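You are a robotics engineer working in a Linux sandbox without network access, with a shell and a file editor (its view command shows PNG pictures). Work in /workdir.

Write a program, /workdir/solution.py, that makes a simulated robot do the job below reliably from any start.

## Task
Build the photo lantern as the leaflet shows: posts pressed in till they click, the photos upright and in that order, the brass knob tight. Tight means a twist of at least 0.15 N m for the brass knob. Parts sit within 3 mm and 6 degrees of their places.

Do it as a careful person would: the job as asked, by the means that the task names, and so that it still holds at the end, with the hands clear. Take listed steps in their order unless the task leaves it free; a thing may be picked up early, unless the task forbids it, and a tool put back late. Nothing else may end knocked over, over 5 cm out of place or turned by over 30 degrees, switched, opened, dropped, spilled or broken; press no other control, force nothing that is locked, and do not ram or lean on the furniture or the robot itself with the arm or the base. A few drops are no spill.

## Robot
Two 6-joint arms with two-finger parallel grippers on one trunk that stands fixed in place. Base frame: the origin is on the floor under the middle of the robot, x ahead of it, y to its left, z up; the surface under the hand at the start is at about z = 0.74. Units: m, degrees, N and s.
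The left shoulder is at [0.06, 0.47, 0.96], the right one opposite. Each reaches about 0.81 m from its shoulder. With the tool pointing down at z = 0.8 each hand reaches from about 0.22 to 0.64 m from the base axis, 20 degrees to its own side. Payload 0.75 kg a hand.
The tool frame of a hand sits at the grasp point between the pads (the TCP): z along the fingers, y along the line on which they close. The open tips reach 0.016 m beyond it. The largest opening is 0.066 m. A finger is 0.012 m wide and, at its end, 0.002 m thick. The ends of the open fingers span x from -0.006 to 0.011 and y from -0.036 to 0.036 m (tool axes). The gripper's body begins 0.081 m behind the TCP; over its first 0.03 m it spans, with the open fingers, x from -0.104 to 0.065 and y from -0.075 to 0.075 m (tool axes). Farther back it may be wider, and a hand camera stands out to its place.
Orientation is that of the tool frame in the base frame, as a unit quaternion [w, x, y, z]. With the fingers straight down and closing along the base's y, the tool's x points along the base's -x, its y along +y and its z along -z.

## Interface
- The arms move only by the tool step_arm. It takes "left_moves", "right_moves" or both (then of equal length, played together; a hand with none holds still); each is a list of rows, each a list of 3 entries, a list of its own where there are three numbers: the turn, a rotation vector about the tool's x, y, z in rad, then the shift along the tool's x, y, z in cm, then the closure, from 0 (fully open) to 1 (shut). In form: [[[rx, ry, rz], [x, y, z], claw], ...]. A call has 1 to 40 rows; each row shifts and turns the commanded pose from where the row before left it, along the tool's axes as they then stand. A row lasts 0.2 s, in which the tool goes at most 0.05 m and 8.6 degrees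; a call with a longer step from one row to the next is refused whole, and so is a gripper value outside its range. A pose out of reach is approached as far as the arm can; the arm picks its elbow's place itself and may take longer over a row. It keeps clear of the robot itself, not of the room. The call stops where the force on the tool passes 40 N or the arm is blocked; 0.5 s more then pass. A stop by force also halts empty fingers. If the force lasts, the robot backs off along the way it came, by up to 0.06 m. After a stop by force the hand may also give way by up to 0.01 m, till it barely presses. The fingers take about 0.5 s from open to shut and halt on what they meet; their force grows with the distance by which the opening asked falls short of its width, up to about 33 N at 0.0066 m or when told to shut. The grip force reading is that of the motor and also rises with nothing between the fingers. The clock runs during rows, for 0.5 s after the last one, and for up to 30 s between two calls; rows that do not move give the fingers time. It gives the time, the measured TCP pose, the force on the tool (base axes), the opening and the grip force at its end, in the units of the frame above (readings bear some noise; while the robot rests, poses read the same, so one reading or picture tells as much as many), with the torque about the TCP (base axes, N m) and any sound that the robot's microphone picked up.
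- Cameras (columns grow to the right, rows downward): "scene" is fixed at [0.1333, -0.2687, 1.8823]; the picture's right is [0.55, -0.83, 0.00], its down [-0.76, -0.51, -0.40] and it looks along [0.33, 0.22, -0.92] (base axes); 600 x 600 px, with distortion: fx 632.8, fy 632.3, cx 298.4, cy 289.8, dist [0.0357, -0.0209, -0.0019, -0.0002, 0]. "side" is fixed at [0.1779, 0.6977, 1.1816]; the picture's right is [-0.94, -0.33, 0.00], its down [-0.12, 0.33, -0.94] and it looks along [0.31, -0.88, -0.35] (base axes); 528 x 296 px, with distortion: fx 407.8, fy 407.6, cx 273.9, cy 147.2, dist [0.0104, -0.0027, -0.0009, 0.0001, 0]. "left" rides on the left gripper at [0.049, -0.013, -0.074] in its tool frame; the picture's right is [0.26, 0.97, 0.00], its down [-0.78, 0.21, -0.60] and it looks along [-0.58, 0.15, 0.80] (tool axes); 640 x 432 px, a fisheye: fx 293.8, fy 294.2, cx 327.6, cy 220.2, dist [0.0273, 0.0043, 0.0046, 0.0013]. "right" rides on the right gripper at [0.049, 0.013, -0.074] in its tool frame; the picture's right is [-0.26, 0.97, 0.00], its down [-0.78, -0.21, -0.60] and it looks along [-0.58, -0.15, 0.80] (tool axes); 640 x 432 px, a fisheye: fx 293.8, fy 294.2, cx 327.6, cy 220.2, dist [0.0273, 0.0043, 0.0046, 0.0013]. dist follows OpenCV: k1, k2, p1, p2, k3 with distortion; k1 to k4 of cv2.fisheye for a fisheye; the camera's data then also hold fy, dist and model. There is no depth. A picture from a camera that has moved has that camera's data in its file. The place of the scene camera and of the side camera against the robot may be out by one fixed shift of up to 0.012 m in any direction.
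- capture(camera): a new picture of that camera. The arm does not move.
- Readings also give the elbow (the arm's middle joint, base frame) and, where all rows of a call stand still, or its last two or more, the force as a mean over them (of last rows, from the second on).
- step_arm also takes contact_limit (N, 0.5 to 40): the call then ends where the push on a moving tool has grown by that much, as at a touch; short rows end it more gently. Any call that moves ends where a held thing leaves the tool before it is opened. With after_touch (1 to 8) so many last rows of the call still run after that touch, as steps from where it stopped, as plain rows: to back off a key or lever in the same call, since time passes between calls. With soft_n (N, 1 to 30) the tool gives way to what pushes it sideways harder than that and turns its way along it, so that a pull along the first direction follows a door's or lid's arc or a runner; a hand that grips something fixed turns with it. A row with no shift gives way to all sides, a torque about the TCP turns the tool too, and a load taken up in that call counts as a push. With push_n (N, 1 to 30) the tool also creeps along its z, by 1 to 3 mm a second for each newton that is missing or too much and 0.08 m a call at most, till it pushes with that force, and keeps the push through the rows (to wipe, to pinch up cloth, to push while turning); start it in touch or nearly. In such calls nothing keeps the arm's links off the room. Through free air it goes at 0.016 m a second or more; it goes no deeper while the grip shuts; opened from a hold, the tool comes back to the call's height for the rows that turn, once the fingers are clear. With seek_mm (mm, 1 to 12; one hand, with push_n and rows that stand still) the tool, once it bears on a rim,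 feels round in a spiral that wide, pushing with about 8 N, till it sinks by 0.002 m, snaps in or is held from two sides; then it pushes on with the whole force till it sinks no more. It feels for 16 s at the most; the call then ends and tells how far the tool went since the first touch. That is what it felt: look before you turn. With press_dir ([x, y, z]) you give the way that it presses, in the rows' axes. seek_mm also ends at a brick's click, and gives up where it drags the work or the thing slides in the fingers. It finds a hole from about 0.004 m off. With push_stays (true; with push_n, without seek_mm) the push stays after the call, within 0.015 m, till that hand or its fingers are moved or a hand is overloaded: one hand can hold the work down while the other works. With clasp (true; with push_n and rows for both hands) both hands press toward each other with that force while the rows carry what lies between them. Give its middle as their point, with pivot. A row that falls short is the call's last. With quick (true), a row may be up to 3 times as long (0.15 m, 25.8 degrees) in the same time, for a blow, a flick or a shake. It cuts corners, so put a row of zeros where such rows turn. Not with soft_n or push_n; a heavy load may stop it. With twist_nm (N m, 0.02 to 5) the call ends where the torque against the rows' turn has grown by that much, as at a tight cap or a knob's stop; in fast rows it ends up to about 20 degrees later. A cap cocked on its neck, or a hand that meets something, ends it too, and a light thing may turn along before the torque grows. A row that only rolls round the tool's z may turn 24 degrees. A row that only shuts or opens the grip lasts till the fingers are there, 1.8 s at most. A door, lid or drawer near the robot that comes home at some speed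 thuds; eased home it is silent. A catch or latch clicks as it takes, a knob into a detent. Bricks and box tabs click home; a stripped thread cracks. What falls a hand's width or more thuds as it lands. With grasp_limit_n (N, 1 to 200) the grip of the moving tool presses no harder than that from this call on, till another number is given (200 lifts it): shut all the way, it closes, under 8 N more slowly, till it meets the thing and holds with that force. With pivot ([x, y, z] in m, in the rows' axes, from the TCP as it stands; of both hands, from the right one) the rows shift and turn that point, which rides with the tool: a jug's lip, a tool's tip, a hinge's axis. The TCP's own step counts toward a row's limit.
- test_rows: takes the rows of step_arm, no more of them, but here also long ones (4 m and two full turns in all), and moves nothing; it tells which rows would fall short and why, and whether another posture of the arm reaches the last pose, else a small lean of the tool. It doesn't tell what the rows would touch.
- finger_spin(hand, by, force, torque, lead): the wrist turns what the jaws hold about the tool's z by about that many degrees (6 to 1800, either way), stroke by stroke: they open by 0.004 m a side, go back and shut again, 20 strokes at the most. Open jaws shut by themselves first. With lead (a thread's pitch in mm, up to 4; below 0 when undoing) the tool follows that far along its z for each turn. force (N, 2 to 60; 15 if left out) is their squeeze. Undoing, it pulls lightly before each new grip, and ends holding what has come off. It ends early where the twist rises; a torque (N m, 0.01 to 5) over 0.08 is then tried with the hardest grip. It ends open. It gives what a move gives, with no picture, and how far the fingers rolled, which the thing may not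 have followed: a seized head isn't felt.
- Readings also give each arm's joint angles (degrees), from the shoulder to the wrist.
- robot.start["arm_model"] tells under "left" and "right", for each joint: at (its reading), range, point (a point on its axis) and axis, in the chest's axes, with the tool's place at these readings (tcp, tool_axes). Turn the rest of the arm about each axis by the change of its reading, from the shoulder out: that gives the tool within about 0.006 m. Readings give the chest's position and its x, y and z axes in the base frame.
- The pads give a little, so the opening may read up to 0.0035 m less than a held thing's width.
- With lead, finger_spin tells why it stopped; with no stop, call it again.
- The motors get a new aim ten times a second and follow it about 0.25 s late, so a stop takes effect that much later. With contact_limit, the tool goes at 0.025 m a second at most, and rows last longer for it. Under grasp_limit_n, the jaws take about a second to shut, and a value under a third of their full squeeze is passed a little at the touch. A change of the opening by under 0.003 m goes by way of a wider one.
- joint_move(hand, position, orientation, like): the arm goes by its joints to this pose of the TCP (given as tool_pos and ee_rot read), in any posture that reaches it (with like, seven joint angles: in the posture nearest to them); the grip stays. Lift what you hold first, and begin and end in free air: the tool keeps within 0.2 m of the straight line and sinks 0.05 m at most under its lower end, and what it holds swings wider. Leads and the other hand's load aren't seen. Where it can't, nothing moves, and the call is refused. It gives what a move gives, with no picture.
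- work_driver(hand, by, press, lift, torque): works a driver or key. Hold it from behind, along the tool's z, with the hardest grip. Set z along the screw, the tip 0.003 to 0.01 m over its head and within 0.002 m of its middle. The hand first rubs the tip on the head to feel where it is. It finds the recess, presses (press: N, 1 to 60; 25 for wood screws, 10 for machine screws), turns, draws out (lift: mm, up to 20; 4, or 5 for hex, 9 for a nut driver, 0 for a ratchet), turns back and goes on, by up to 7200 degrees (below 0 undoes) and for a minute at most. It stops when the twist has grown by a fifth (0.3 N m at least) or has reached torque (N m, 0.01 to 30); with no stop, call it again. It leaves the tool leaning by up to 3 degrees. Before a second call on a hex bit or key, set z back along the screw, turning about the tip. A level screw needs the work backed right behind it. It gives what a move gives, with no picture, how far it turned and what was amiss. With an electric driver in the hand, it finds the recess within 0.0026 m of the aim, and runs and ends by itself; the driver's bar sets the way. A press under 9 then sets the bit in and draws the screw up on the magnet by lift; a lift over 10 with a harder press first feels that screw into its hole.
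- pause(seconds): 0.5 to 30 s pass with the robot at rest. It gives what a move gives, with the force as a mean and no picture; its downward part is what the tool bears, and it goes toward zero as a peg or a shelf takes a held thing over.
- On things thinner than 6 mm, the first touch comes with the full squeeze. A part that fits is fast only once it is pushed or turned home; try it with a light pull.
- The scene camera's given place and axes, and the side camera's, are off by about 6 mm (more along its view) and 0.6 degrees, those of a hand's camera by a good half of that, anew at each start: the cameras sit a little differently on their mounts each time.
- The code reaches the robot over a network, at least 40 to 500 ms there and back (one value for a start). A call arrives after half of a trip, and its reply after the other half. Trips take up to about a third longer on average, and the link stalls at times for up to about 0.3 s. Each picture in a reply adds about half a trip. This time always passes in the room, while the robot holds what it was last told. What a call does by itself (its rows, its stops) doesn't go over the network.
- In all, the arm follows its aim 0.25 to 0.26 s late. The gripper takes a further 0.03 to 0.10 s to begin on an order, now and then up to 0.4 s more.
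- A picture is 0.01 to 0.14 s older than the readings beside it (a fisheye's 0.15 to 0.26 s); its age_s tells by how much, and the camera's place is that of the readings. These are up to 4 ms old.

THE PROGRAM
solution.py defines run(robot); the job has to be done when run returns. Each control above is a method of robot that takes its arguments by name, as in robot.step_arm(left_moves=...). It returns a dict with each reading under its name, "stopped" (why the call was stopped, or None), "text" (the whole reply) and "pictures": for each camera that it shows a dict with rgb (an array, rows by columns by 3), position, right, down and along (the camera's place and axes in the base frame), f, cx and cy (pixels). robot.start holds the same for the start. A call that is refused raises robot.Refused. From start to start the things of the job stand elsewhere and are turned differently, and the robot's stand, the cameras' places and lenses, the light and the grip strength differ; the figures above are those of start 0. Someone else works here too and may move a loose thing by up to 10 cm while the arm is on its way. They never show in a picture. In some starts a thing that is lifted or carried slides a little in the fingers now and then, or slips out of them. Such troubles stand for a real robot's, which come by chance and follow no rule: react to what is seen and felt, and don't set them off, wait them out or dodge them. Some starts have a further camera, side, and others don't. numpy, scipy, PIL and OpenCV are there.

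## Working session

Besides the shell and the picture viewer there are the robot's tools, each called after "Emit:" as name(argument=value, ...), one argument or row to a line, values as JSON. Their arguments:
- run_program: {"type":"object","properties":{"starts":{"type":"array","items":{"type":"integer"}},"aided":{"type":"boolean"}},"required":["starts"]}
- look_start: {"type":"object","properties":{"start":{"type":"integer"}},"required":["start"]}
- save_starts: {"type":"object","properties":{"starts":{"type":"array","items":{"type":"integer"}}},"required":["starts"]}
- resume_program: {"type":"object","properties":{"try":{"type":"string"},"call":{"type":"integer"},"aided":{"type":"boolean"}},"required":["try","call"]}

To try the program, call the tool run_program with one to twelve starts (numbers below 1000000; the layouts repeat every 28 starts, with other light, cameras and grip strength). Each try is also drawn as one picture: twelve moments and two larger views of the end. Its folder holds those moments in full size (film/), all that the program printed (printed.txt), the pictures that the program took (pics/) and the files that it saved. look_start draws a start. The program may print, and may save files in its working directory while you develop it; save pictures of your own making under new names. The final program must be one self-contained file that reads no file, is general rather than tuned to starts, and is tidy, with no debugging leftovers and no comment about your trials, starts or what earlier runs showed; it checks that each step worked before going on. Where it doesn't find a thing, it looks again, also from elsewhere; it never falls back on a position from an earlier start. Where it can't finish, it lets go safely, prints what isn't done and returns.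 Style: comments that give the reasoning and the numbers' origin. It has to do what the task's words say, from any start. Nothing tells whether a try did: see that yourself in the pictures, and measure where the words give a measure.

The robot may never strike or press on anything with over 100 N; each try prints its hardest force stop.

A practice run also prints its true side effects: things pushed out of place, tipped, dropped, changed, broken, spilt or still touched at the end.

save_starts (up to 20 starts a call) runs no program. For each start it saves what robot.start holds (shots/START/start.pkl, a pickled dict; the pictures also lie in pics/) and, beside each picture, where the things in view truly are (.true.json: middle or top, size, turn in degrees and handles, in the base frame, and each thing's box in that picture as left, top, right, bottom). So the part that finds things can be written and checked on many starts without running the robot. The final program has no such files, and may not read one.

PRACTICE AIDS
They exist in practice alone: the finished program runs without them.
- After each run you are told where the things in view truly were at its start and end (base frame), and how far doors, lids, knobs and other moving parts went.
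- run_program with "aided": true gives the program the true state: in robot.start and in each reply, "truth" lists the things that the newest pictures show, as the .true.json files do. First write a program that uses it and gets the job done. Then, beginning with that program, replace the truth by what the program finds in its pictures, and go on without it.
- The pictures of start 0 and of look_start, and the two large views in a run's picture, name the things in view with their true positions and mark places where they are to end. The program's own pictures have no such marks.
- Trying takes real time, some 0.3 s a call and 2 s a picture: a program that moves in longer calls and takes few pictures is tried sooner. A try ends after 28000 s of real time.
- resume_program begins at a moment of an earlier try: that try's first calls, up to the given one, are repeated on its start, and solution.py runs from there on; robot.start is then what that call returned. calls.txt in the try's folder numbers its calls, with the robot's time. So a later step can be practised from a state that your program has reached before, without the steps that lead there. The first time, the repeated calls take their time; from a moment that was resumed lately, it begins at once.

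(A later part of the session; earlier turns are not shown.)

```bash
cd /workdir && cat src/40_vision.py src/45_finder.py
```

```text
# ---------------------------------------------------------------------------
# Fitting shapes to the edges in a picture
# ---------------------------------------------------------------------------

PIXEL_SHIFT = -0.5  # the given centre counts from a pixel's corner, OpenCV from its middle
GAMMA = 1.5       # pixel values to this power are about proportional to light
BINS = 12         # directions that edges are sorted into for the coarse search
SPACING = 4.0     # px between the points at which an edge is measured
EDGE_NOISE = 1.5  # px; several times the scatter of one point, as neighbours err together


def contrast(change):
    """The size of a change of red, green and blue. Hue counts more, as shadows have none."""
    return np.sqrt(change.mean(-1) ** 2 + 3 * change.var(-1))


def camera_pose(picture):
    axes = np.c_[picture["right"], picture["down"], picture["along"]]
    return pose(picture["position"], Rotation.from_matrix(axes).as_matrix())


class View:
    """One picture. The camera sits at anchor @ mount; fits move the anchor."""

    def __init__(self, picture, anchor, mount=np.eye(4)):
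        self.rgb = np.asarray(picture["rgb"])
        self.fisheye = picture.get("model") == "fisheye"
        self.focal = np.array([picture["f"], picture.get("fy", picture["f"])])
        self.centre = np.array([picture["cx"], picture["cy"]]) + PIXEL_SHIFT
        self.dist = np.r_[picture.get("dist", []), np.zeros(5)]
        self.anchor, self.mount = anchor, mount
        self.riders = []  # things that hide the view and move with it, in the anchor's frame
        self.image = cv2.GaussianBlur(self.rgb.astype(np.float32), (0, 0), 0.7)
        self.light = cv2.GaussianBlur((self.rgb.astype(np.float32) / 255) ** GAMMA, (0, 0), 0.7)
        self._maps = {}

    @property
    def camera(self):
        return self.anchor @ self.mount

    def project(self, points):
        x, y, z = np.moveaxis(carry(inverse(self.camera), points), -1, 0)
        k = self.dist
        if self.fisheye:
            r = np.hypot(x, y) + 1e-12
            angle = np.minimum(np.arctan2(r, z), 1.6)
            s = angle ** 2
            scale = angle * (1 + s * (k[0] + s * (k[1] + s * (k[2] + s * k[3])))) / r
            u, v = x * scale, y * scale
        else:
            x, y = np.clip(x / np.maximum(z, 1e-3), -1.2, 1.2), np.clip(y / np.maximum(z, 1e-3), -1.2, 1.2)
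            s = x * x + y * y
            scale = 1 + s * (k[0] + s * (k[1] + s * k[4]))
            u = x * scale + 2 * k[2] * x * y + k[3] * (s + 2 * x * x)
            v = y * scale + k[2] * (s + 2 * y * y) + 2 * k[3] * x * y
        return np.stack([u, v], -1) * self.focal + self.centre

    def inside(self, pixels, border=4):
        size = np.array(self.rgb.shape[1::-1])
        ok = ((pixels > border) & (pixels < size - 1 - border)).all(-1)
        if self.fisheye:  # the lens draws a disc of 1.14 focal lengths
            ok &= norm(pixels - self.centre) < 1.14 * self.focal[0] - 2 * border
        return ok

    def sample(self, image, pixels):
        pixels = pixels.astype(np.float32)
        return cv2.remap(image, pixels[..., 0], pixels[..., 1], cv2.INTER_LINEAR, borderMode=cv2.BORDER_REPLICATE)

    def with_riders(self, things):
        return [*things, *(rider.at(self.anchor @ rider.pose) for rider in self.riders)]

    def hidden(self, points, things):
        eye = self.camera[:3, 3]
        rays = (points - eye) / norm(points - eye)[:, None]
        out = np.zeros(len(points), bool)
        for thing in self.with_riders(things):
            back = inverse(thing.pose)
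            for solid in thing.shape.solids:
                to = carry(thing.pose, solid.middle) - eye
                near = np.flatnonzero(~out & (to @ to - (rays @ to) ** 2 < (solid.radius + 3 * abs(thing.margin)) ** 2))
                if len(near):
                    out[near] = solid.hides(carry(back, eye), carry(back, points[near]), thing.margin)
        return out

    def covered(self, things):
        """Which pixels the things and the riders cover."""
        mask = np.zeros(self.rgb.shape[:2], np.uint8)
        for thing in self.with_riders(things):
            for solid in thing.shape.solids:
                points = carry(thing.pose, solid.skin)
                points = points[carry(inverse(self.camera), points)[:, 2] > 0]
                if len(points) > 2:
                    cv2.fillConvexPoly(mask, cv2.convexHull(self.project(points).round().astype(np.int32)), 1)
        return mask > 0

    def marks(self, things, others=(), spacing=SPACING):
        """Points on the edges that the things show, evenly spaced in the picture."""
        eye = self.camera[:3, 3]
        rows = []
        for number, thing in enumerate(things):
            own = thing.shape.seen_from(carry(inverse(thing.pose), eye))
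            rows.append(np.c_[carry(thing.pose, own[:, :3]), own[:, 3:6] @ thing.pose[:3, :3].T,
                              own[:, 6:8], own[:, 8] + 10000 * number, np.full(len(own), number)])
        rows = np.concatenate(rows)
        rows = rows[self.inside(self.project(rows[:, :3]))]
        rows = rows[~self.hidden(rows[:, :3], [*things, *others])]
        pixels = self.project(rows[:, :3])
        along = self.project(rows[:, :3] + 1e-5 * rows[:, 3:6]) - pixels
        length = norm(along) * rows[:, 6] / 1e-5
        across = along[:, ::-1] * (1, -1) / (norm(along)[:, None] + 1e-12)
        keep = np.flatnonzero(np.diff(np.floor(np.cumsum(np.r_[0, length]) / spacing)))
        weight = np.ones(len(keep))
        if len(rows) > 12 and len(keep):
            # Two edges that run side by side within the blur can't be told apart.
            distance, other = cKDTree(pixels).query(pixels[keep], 12)
            parallel = abs(np.einsum("ij,ikj->ik", across[keep], across[other])) > 0.8
            weight[((distance < 2.6) & parallel & (rows[other, 8] != rows[keep, 8:9])).any(1)] = 0.2
        return Marks(rows[keep, :3], pixels[keep], across[keep], rows[keep, 7].astype(int),
                     rows[keep, 9].astype(int), weight)

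    def motion(self, marks, origin):
        """How the marks' pixels move with a change of pose about origin: n x 2 x 6."""
        shift = np.stack([self.project(marks.points + 1e-5 * axis) - marks.pixels for axis in np.eye(3)], -1) / 1e-5
        return np.concatenate([shift, np.cross((marks.points - origin)[:, None], shift)], -1)

    def peaks(self, marks, reach):
        """Where edges cross each mark's normal (px) and how clear each is (0 to 1)."""
        steps = np.arange(-reach - 4, reach + 5.0)
        middle = marks.pixels[:, None] + steps[:, None] * marks.across[:, None]
        along = (marks.across[:, ::-1] * (1, -1))[:, None]
        light = np.mean([self.sample(self.light, middle + t * along) for t in (-2, -1, 0, 1, 2)], 0)
        profile = 255 * light ** (1 / GAMMA)
        # The lens blurs light, not pixel values, so an edge lies where the light changes fastest.
        response, slope = contrast(light[:, 4:-2] - light[:, 2:-4]), (profile[:, 4:-2] - profile[:, 2:-4]) / 2
        size = contrast(slope)
        clear = size ** 2 / (size ** 2 + 3.0 * size + 2.0 ** 2)
        clear[(marks.kind == HOLE)[:, None] & (slope.mean(-1) > 0)] = 0
        lines = marks.kind == LINE
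        grey = profile[lines].mean(-1)
        before, after = grey[:, 3:-3] - grey[:, :-6], grey[:, 3:-3] - grey[:, 6:]
        height = np.maximum(np.minimum(before, after), 0)
        response[lines], clear[lines] = before + after, height ** 2 / (height ** 2 + 3.5 ** 2)
        a, b, c = response[:, :-2], response[:, 1:-1], response[:, 2:]
        top = (b > a) & (b >= c)
        fine = np.where(top, (a - c) / np.minimum(2 * (a - 2 * b + c), -1e-6), 0)
        return steps[4:-4] + fine, np.where(top, clear[:, 1:-1], 0)

    def edge_maps(self, blur):
        """For each direction, how near a step (first BINS maps) or a pale line (the others) is."""
        if not self._maps:
            self._maps[0] = self._thin_edges()
        if blur not in self._maps:
            near = [cv2.GaussianBlur(m, (0, 0), blur) * (2.5 * blur) for m in self._maps[0]]
            self._maps[blur] = np.minimum(near, 1).astype(np.float16)
        return self._maps[blur]

    def _thin_edges(self):
        dx, dy = (cv2.Sobel(self.image, -1, *order, scale=1 / 8) for order in ((1, 0), (0, 1)))
        grey = self.image.mean(-1)
        grid = np.stack(np.meshgrid(np.arange(grey.shape[1]), np.arange(grey.shape[0])), -1).astype(np.float32)
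        u, v = np.meshgrid(np.arange(-7, 8), np.arange(-7, 8))
        steps, lines, thin_steps, thin_lines = [], [], [], []
        for angle in np.arange(BINS) * np.pi / BINS:
            c, s = np.float32(np.cos(angle)), np.float32(np.sin(angle))

            def smear(image, length):
                kernel = np.exp(-(u * c + v * s) ** 2 / 0.5 - (v * c - u * s) ** 2 / (2 * length ** 2))
                return cv2.filter2D(image, -1, (kernel / kernel.sum()).astype(np.float32))

            def beside(image, distance):
                return np.maximum(*(self.sample(image, grid + np.array([c, s]) * d) for d in (distance, -distance)))

            step = contrast(smear(dx * c + dy * s, 1.5))
            long = smear(grey, 3.5)
            line = np.maximum(long - beside(long, 3), 0)
            steps.append(step)
            lines.append(line)
            thin_steps.append((step >= beside(step, 1)) * step ** 2 / (step ** 2 + 3.0 * step + 3.0 ** 2))
            thin_lines.append((line >= beside(line, 1)) * line ** 2 / (line ** 2 + 3.0 ** 2))
        # An edge counts only in the directions that lie within about 20 degrees of its own.
        return np.concatenate([np.array(thin_steps) * (np.array(steps) > 0.9 * np.max(steps, 0)),
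                               np.array(thin_lines) * (np.array(lines) > 0.6 * np.max(lines, 0))])

    def edge_score(self, marks, pixels, blur):
        """How near the marks come to edges of their direction, for each set of pixels that they might have."""
        maps = self.edge_maps(blur)
        layer = np.round(np.arctan2(marks.across[:, 1], marks.across[:, 0]) * BINS / np.pi).astype(int) % BINS
        u, v = (np.clip(pixels[..., i] + 0.5, 0, maps.shape[2 - i] - 1).astype(int) for i in (0, 1))
        return maps[layer + BINS * (marks.kind == LINE), v, u].astype(np.float32) @ marks.weight / (marks.weight.sum() + 1)

    def search(self, marks, origin, cov, count=6, budget=12000):
        """The changes of pose, within cov, that best lay the marks on edges."""
        if len(marks.points) < 8:
            return [np.zeros(6)]
        marks = marks.thinned(300)
        root = np.linalg.cholesky(cov + 1e-14 * np.eye(6))
        motion = self.motion(marks, origin)
        # Try the directions that move the picture most, in steps of equally many pixels.
        _, size, ways = np.linalg.svd((motion @ root).reshape(-1, 6) / np.sqrt(len(motion)), full_matrices=False)
        step = 3.0
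        while np.prod(2 * np.floor(3 * size / step) + 1) > 2 * budget:
            step *= 1.1
        ranges = [np.arange(-n, n + 1) * step / (s + 1e-9) for s, n in zip(size, np.floor(3 * size / step))]
        sigmas = np.stack(np.meshgrid(*ranges), -1).reshape(-1, 6)
        sigmas = sigmas[norm(sigmas) < 3.3]
        changes = sigmas @ ways @ root.T
        score = [self.edge_score(marks, marks.pixels + np.tensordot(some, motion, (1, 2)), 2 if step < 5 else 3)
                 for some in np.array_split(changes, len(changes) // 2000 + 1)]
        score = np.concatenate(score) * (1 - 0.01 * norm(sigmas) ** 2)
        best = []
        while len(best) < count and score.max() > 0:
            top = score.argmax()
            best.append(changes[top])
            score[norm((sigmas - sigmas[top]) * size) < 1.8 * step] = 0
        return best or [np.zeros(6)]

    def fit(self, things, priors, others=(), reaches=(8, 3)):
        """Moves the things in priors (or this view, if it is a key) until the edges match.

        priors maps each to its expected pose and that pose's covariance. Returns
        a Fit: the covariances afterwards and how well each thing's edges were met.
        """
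        keys = list(priors)
        stiffness = np.zeros((6 * len(keys),) * 2)
        for i, key in enumerate(keys):
            stiffness[6 * i:6 * i + 6, 6 * i:6 * i + 6] = np.linalg.inv(priors[key][1] + 1e-12 * np.eye(6))
        total, met, marks = stiffness, np.zeros(0), None
        for reach in reaches:
            marks = self.marks(things, others)
            met = np.zeros(len(marks.points))
            if len(marks.points) < 4:
                break
            places, clear = self.peaks(marks, reach)
            now = [key.anchor if key is self else key.pose for key in keys]
            strayed = np.concatenate([gap(at, priors[key][0]) for key, at in zip(keys, now)])
            columns = []
            for key, at in zip(keys, now):
                moved = np.array([-1 if key is self else key in (thing, thing.carrier) for thing in things])[marks.owner]
                columns.append(np.einsum("i,ij,ijk->ik", moved, marks.across, self.motion(marks, at[:3, 3])))
            jacobian = np.concatenate(columns, 1)
            change = np.zeros(len(strayed))
            # Each mark is drawn to the edges near it, in a window that narrows step by step.
            for window in np.r_[np.geomspace(0.6 * reach, 0.8, 10), 0.8, 0.8]:
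                pull = clear * np.exp(-0.5 * ((places - (jacobian @ change)[:, None]) / window) ** 2)
                met = pull.sum(1)
                aim = (pull * places).sum(1) / (met + 1e-9)
                weight = marks.weight * met / (met + 0.3) / (EDGE_NOISE * max(1, window / 1.5)) ** 2
                total = jacobian.T @ (weight[:, None] * jacobian) + stiffness
                change = np.linalg.solve(total, jacobian.T @ (weight * aim) - stiffness @ strayed)
            for i, (key, at) in enumerate(zip(keys, now)):
                setattr(key, "anchor" if key is self else "pose", nudged(at, change[6 * i:6 * i + 6]))
        cov = np.linalg.inv(total)
        return Fit({key: cov[6 * i:6 * i + 6, 6 * i:6 * i + 6] for i, key in enumerate(keys)},
                   {thing: marks.weight[marks.owner == i].sum() for i, thing in enumerate(things)},
                   {thing: (marks.weight * met)[marks.owner == i].sum() for i, thing in enumerate(things)})

    def find_self(self, things, cov, others=()):
        """Fits this view to things whose poses are known, from the most promising beginnings."""
        expected, tries = self.anchor, []
        for change in self.search(self.marks(things, others), expected[:3, 3], cov, budget=30000):
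            self.anchor = nudged(expected, -change)
            tries.append((self.fit(things, {self: (expected, cov)}, others), self.anchor))
        fit, self.anchor = max(tries, key=lambda found: found[0].share())
        return fit

    def find_thing(self, things, cov, others=(), count=6):
        """Fits the first thing, which lies within cov of its pose and carries the rest, to this view."""
        thing = things[0]
        expected, tries = thing.pose, []
        for change in [np.zeros(6)] + self.search(self.marks(things, others), expected[:3, 3], cov, count):
            thing.pose = nudged(expected, change)
            tries.append((self.fit(things, {thing: (expected, cov)}, others, (6, 4, 3)), thing.pose))
        fit, thing.pose = max(tries, key=lambda found: found[0].share())
        return fit

    def track(self, things, stirred, moved, others):
        """Follows a thing that has most likely only stirred, but may have moved (two covariances)."""
        thing, best = things[0], None
        expected = thing.pose
        for change in (stirred, moved, 6 * moved):
            thing.pose = expected
            fit = self.find_thing(things, thing.cov + change, others, 4)
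            if not best or fit.share() > best[0].share() + 0.03 + 7 / (fit.count() + 4):  # more than by chance
                best = fit, thing.pose
            elif best[0].share() > 0.45:
                break
        fit, thing.pose = best
        return fit


class Marks:
    def __init__(self, points, pixels, across, kind, owner, weight):
        self.points, self.pixels, self.across = points, pixels, across
        self.kind, self.owner, self.weight = kind, owner, weight

    def thinned(self, most):
        which = np.linspace(0, len(self.points) - 1, min(len(self.points), most)).astype(int)
        return Marks(*(value[which] for value in vars(self).values()))


class Fit:
    def __init__(self, cov, shown, met):
        self.cov, self.shown, self.met = cov, shown, met

    def count(self, *things):
        """How many marks the things show (all of them, if none is named)."""
        return sum(self.shown[thing] for thing in things or self.shown)

    def share(self, *things):
        """The share of those marks that lie on edges of the picture."""
        return sum(self.met[thing] for thing in things or self.shown) / (self.count(*things) + 4)


# ---------------------------------------------------------------------------
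# Finding things anywhere in a picture: colour proposes places, edges decide
# ---------------------------------------------------------------------------

def tones(rgb):
    """Lightness, red against blue and green against both. Being logarithms, a colour cast only shifts them."""
    return np.log(rgb + 8) @ np.array([[1 / 3, 1, -0.5], [1 / 3, 0, 1], [1 / 3, -1, -0.5]], np.float32)


def table_grid(step, z):
    """Points over all the table that the arms can reach, rows along x."""
    x, y = np.meshgrid(np.arange(0.1, 0.9, step), np.arange(-0.8, 0.8, step), indexing="ij")
    return np.stack([x, y, np.full_like(x, z)], -1)


def find_board(view, board, riders, blinds):
    """The board is a bluish oblong on warm wood. What stands on it tells which way round it lies."""
    step = 5 * MM
    grid = table_grid(step, BOARD_Z)
    pixels = view.project(grid)
    light, warmth, _ = np.moveaxis(tones(view.sample(view.image, pixels)), -1, 0)
    seen = view.inside(pixels) & (light > np.percentile(light, 75) - 0.9)  # the robot and the floor are darker
    cool, warm = np.percentile(warmth[seen], (5, 70))
    bluish = (np.clip((cool + warm - 2 * warmth) / (warm - cool + 1e-6), -1, 1) * seen).astype(np.float32)
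    reach = np.arange(-85, 86) * step
    offsets = np.stack(np.meshgrid(reach, reach, 0, indexing="ij"), -1)[:, :, 0]
    guesses = []
    for yaw in np.arange(-90, 90, 3) * DEG:
        beyond = (abs(offsets @ turn(yaw * Z))[..., :2] - np.array(BOARD_HALF) * MM).max(-1)
        kernel = (beyond < 0) * np.where(beyond > -0.03, 1, 0.3) - ((beyond > 0) & (beyond < 0.03))
        score = cv2.filter2D(bluish, -1, kernel.astype(np.float32), borderType=cv2.BORDER_CONSTANT)
        guesses.append((score.max(), yaw, *grid.reshape(-1, 3)[score.argmax()]))
    _, yaw, *place = max(guesses)
    tries = []
    for way in (0, np.pi):
        board.pose = upright(*place, yaw + way)
        fit = view.find_thing([board, *riders], spread((8, 8, 12), (0.5, 0.5, 1.5)), blinds)
        tries.append((fit.share(), board.pose))
    share, found = max(tries, key=lambda found: found[0])
    # The board lies level on the table: whatever else was seen is the camera's error.
    board.pose = upright(*found[:2, 3], BOARD_Z, yaw_of(found))
    view.anchor = board.pose @ inverse(found) @ view.anchor
    return share


def tones_against_board(view, board, others):
    """The picture's tones less the board's, which takes out the light's and the camera's colour."""
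    points = carry(board.pose, np.random.default_rng(0).uniform(-1, 1, (1500, 3)) * (*BOARD_HALF, 0) * MM)
    points = points[view.inside(view.project(points))]
    points = points[~view.hidden(points, others)]
    picture = tones(view.image)
    if len(points) < 10:
        return None
    return picture - np.median(view.sample(picture, view.project(points)[None])[0], 0)


def find_leaflet(view, leaflet, board, others):
    """It stands about 0.3 m behind the board's middle line, anywhere along it."""
    tries = []
    for along in np.arange(-0.3, 0.31, 0.06):
        leaflet.pose = board.pose @ pose((0.3, along, TABLE_Z - BOARD_Z))
        fit = view.find_thing([leaflet], spread((12, 15, 1), (0.2, 0.2, 3)), others, 2)
        tries.append((fit.share(), leaflet.pose))
    share, leaflet.pose = max(tries, key=lambda found: found[0])
    return share


def beyond_board(board, points):
    """The level vectors from the nearest point of the board to these points."""
    own = carry(inverse(board.pose), points) * (1, 1, 0)
    half = np.array([*BOARD_HALF, 0]) * MM
    return (own - np.clip(own, -half, half)) @ board.pose[:3, :3].T


def laid(shape, at, board):
    """That pose let down on the board or on the table, or tilted across the board's edge."""
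    skin = shape.skin @ at[:3, :3].T
    low = skin[:, 2].min()
    out = beyond_board(board, at[:3, 3])
    if norm(out) == 0:
        return pose((*at[:2, 3], BOARD_Z - low), at[:3, :3])
    foot = skin[skin[:, 2] < low + MM] @ out / norm(out)
    if norm(out) + foot.min() > 0:
        return pose((*at[:2, 3], TABLE_Z - low), at[:3, :3])
    slope = (BOARD_Z - TABLE_Z) / (norm(out) + foot.max())
    axes = turn(np.cross(Z, out) / norm(out) * np.arctan(slope)) @ at[:3, :3]
    return pose((*at[:2, 3], BOARD_Z - low - slope * norm(out)), axes)


def likeness(colours, part):
    return np.exp(-0.5 * (((colours - part.tone[0]) / part.tone[1]) ** 2).mean(-1))


def find_part(view, part, board, others, likely=()):
    """Looks for the part at likely poses, and all over and round the board. Returns a score and the pose."""
    best = 0.0, None
    colours = tones_against_board(view, board, others)
    if colours is None:
        return best
    alike = likeness(colours, part)
    alike = np.where(view.covered([board, *others]), np.minimum(alike, 0.3), alike)

    def colour_score(points):
        pixels = view.project(points)
        flat = pixels.reshape(-1, 2).astype(int).clip(0, np.array(alike.shape[::-1]) - 1)
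        return (alike[flat[:, 1], flat[:, 0]].reshape(pixels.shape[:-1]) * view.inside(pixels)).mean(-1)

    # Cells of 10 mm are sifted by colour, and those that pass are searched for edges in steps of 2.5 mm.
    cells = table_grid(10 * MM, BOARD_Z).reshape(-1, 3)
    out = norm(beyond_board(board, cells))
    cells[out > 0, 2] = TABLE_Z
    cells = cells[(out < 0.22) & view.inside(view.project(cells))]
    fine = np.array(list(itertools.product((-3.75, -1.25, 1.25, 3.75), repeat=2))) @ (X, Y) * MM
    guesses = []
    for axes in part.lies():
        rise = -(part.shape.skin @ axes[2]).min() * Z
        colour = colour_score(cells[:, None] + rise + part.shape.core @ axes.T)
        passed = np.flatnonzero(colour > max(0.2, 0.6 * colour.max(initial=0)))
        tiles = np.floor(cells[passed, :2] / 0.06) @ (1, 1000)
        for tile in np.unique(tiles):
            chosen = passed[tiles == tile]
            middle = cells[chosen].mean(0) + rise
            marks = view.marks([part.at(pose(middle, axes))], spacing=2).thinned(60)
            places = (cells[chosen, None] + rise + fine).reshape(-1, 3)
            pixels = view.project(marks.points + (places - middle)[:, None])
            score = view.edge_score(marks, pixels, 2) * np.repeat(colour[chosen], len(fine)) ** 0.5
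            guesses.append((score.max(), pose(places[score.argmax()], axes)))
    guesses = [at for _, at in sorted(guesses, key=lambda guess: -guess[0])[:10]]
    for number, at in enumerate([*likely, *guesses]):
        stand_in = part.at(at)
        for _ in range(2):
            if number >= len(likely):
                stand_in.pose = laid(part.shape, pose(stand_in.pose[:3, 3], at[:3, :3]), board)
            fit = view.fit([stand_in], {stand_in: (stand_in.pose, loosely(stand_in.pose))}, [board, *others], (6, 3))
        score = fit.share() * colour_score(carry(stand_in.pose, part.shape.core)) ** 0.5
        if score > best[0] and (number < len(likely) or not any(stand_in.overlaps(other) for other in (board, *others))):
            best = score, stand_in.pose
    return best


def loosely(at):
    """The covariance of a pose that is only roughly known. What lies level stays level."""
    level = abs(at[2, :3]).max() > np.cos(1.5 * DEG)
    return spread((4, 4, 0.1), (0.1, 0.1, 5)) if level else spread((4, 4, 1), (2, 2, 5))


def find_lantern(view, things, others):
    """Looks for the base, with what is built on it, round its last place. Returns a score and the pose."""
    base, tries = things[0], []
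    last = base.pose
    for yaw in np.arange(-45, 45, 15) * DEG:
        base.pose = upright(*last[:2, 3], BOARD_Z, yaw_of(last) + yaw)
        tries.append((view.find_thing(things, spread((40, 40, 0.1), (0.1, 0.1, 4)), others, 3).share(), base.pose))
    base.pose = last
    return max(tries, key=lambda found: found[0])


def name_photos(views, photos, board, others):
    """The frames differ only in colour: swaps their poses, so that each photo stands where its colour is."""
    votes = np.zeros((len(photos),) * 2)
    for view in views:
        colours = tones_against_board(view, board, others)
        for i, frame in enumerate(photos):
            points = carry(frame.pose, frame.shape.core)
            points = points[view.inside(view.project(points))]
            points = points[~view.hidden(points, [other for other in others if other is not frame])]
            if len(points) and colours is not None:
                seen = view.sample(colours, view.project(points)[None])
                votes[:, i] += [likeness(seen, photo).sum() for photo in photos]
    order = max(itertools.permutations(range(len(photos))), key=lambda order: np.trace(votes[:, order]))
    for photo, at in zip(photos, [photos[i].pose for i in order]):
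        photo.pose = at
```

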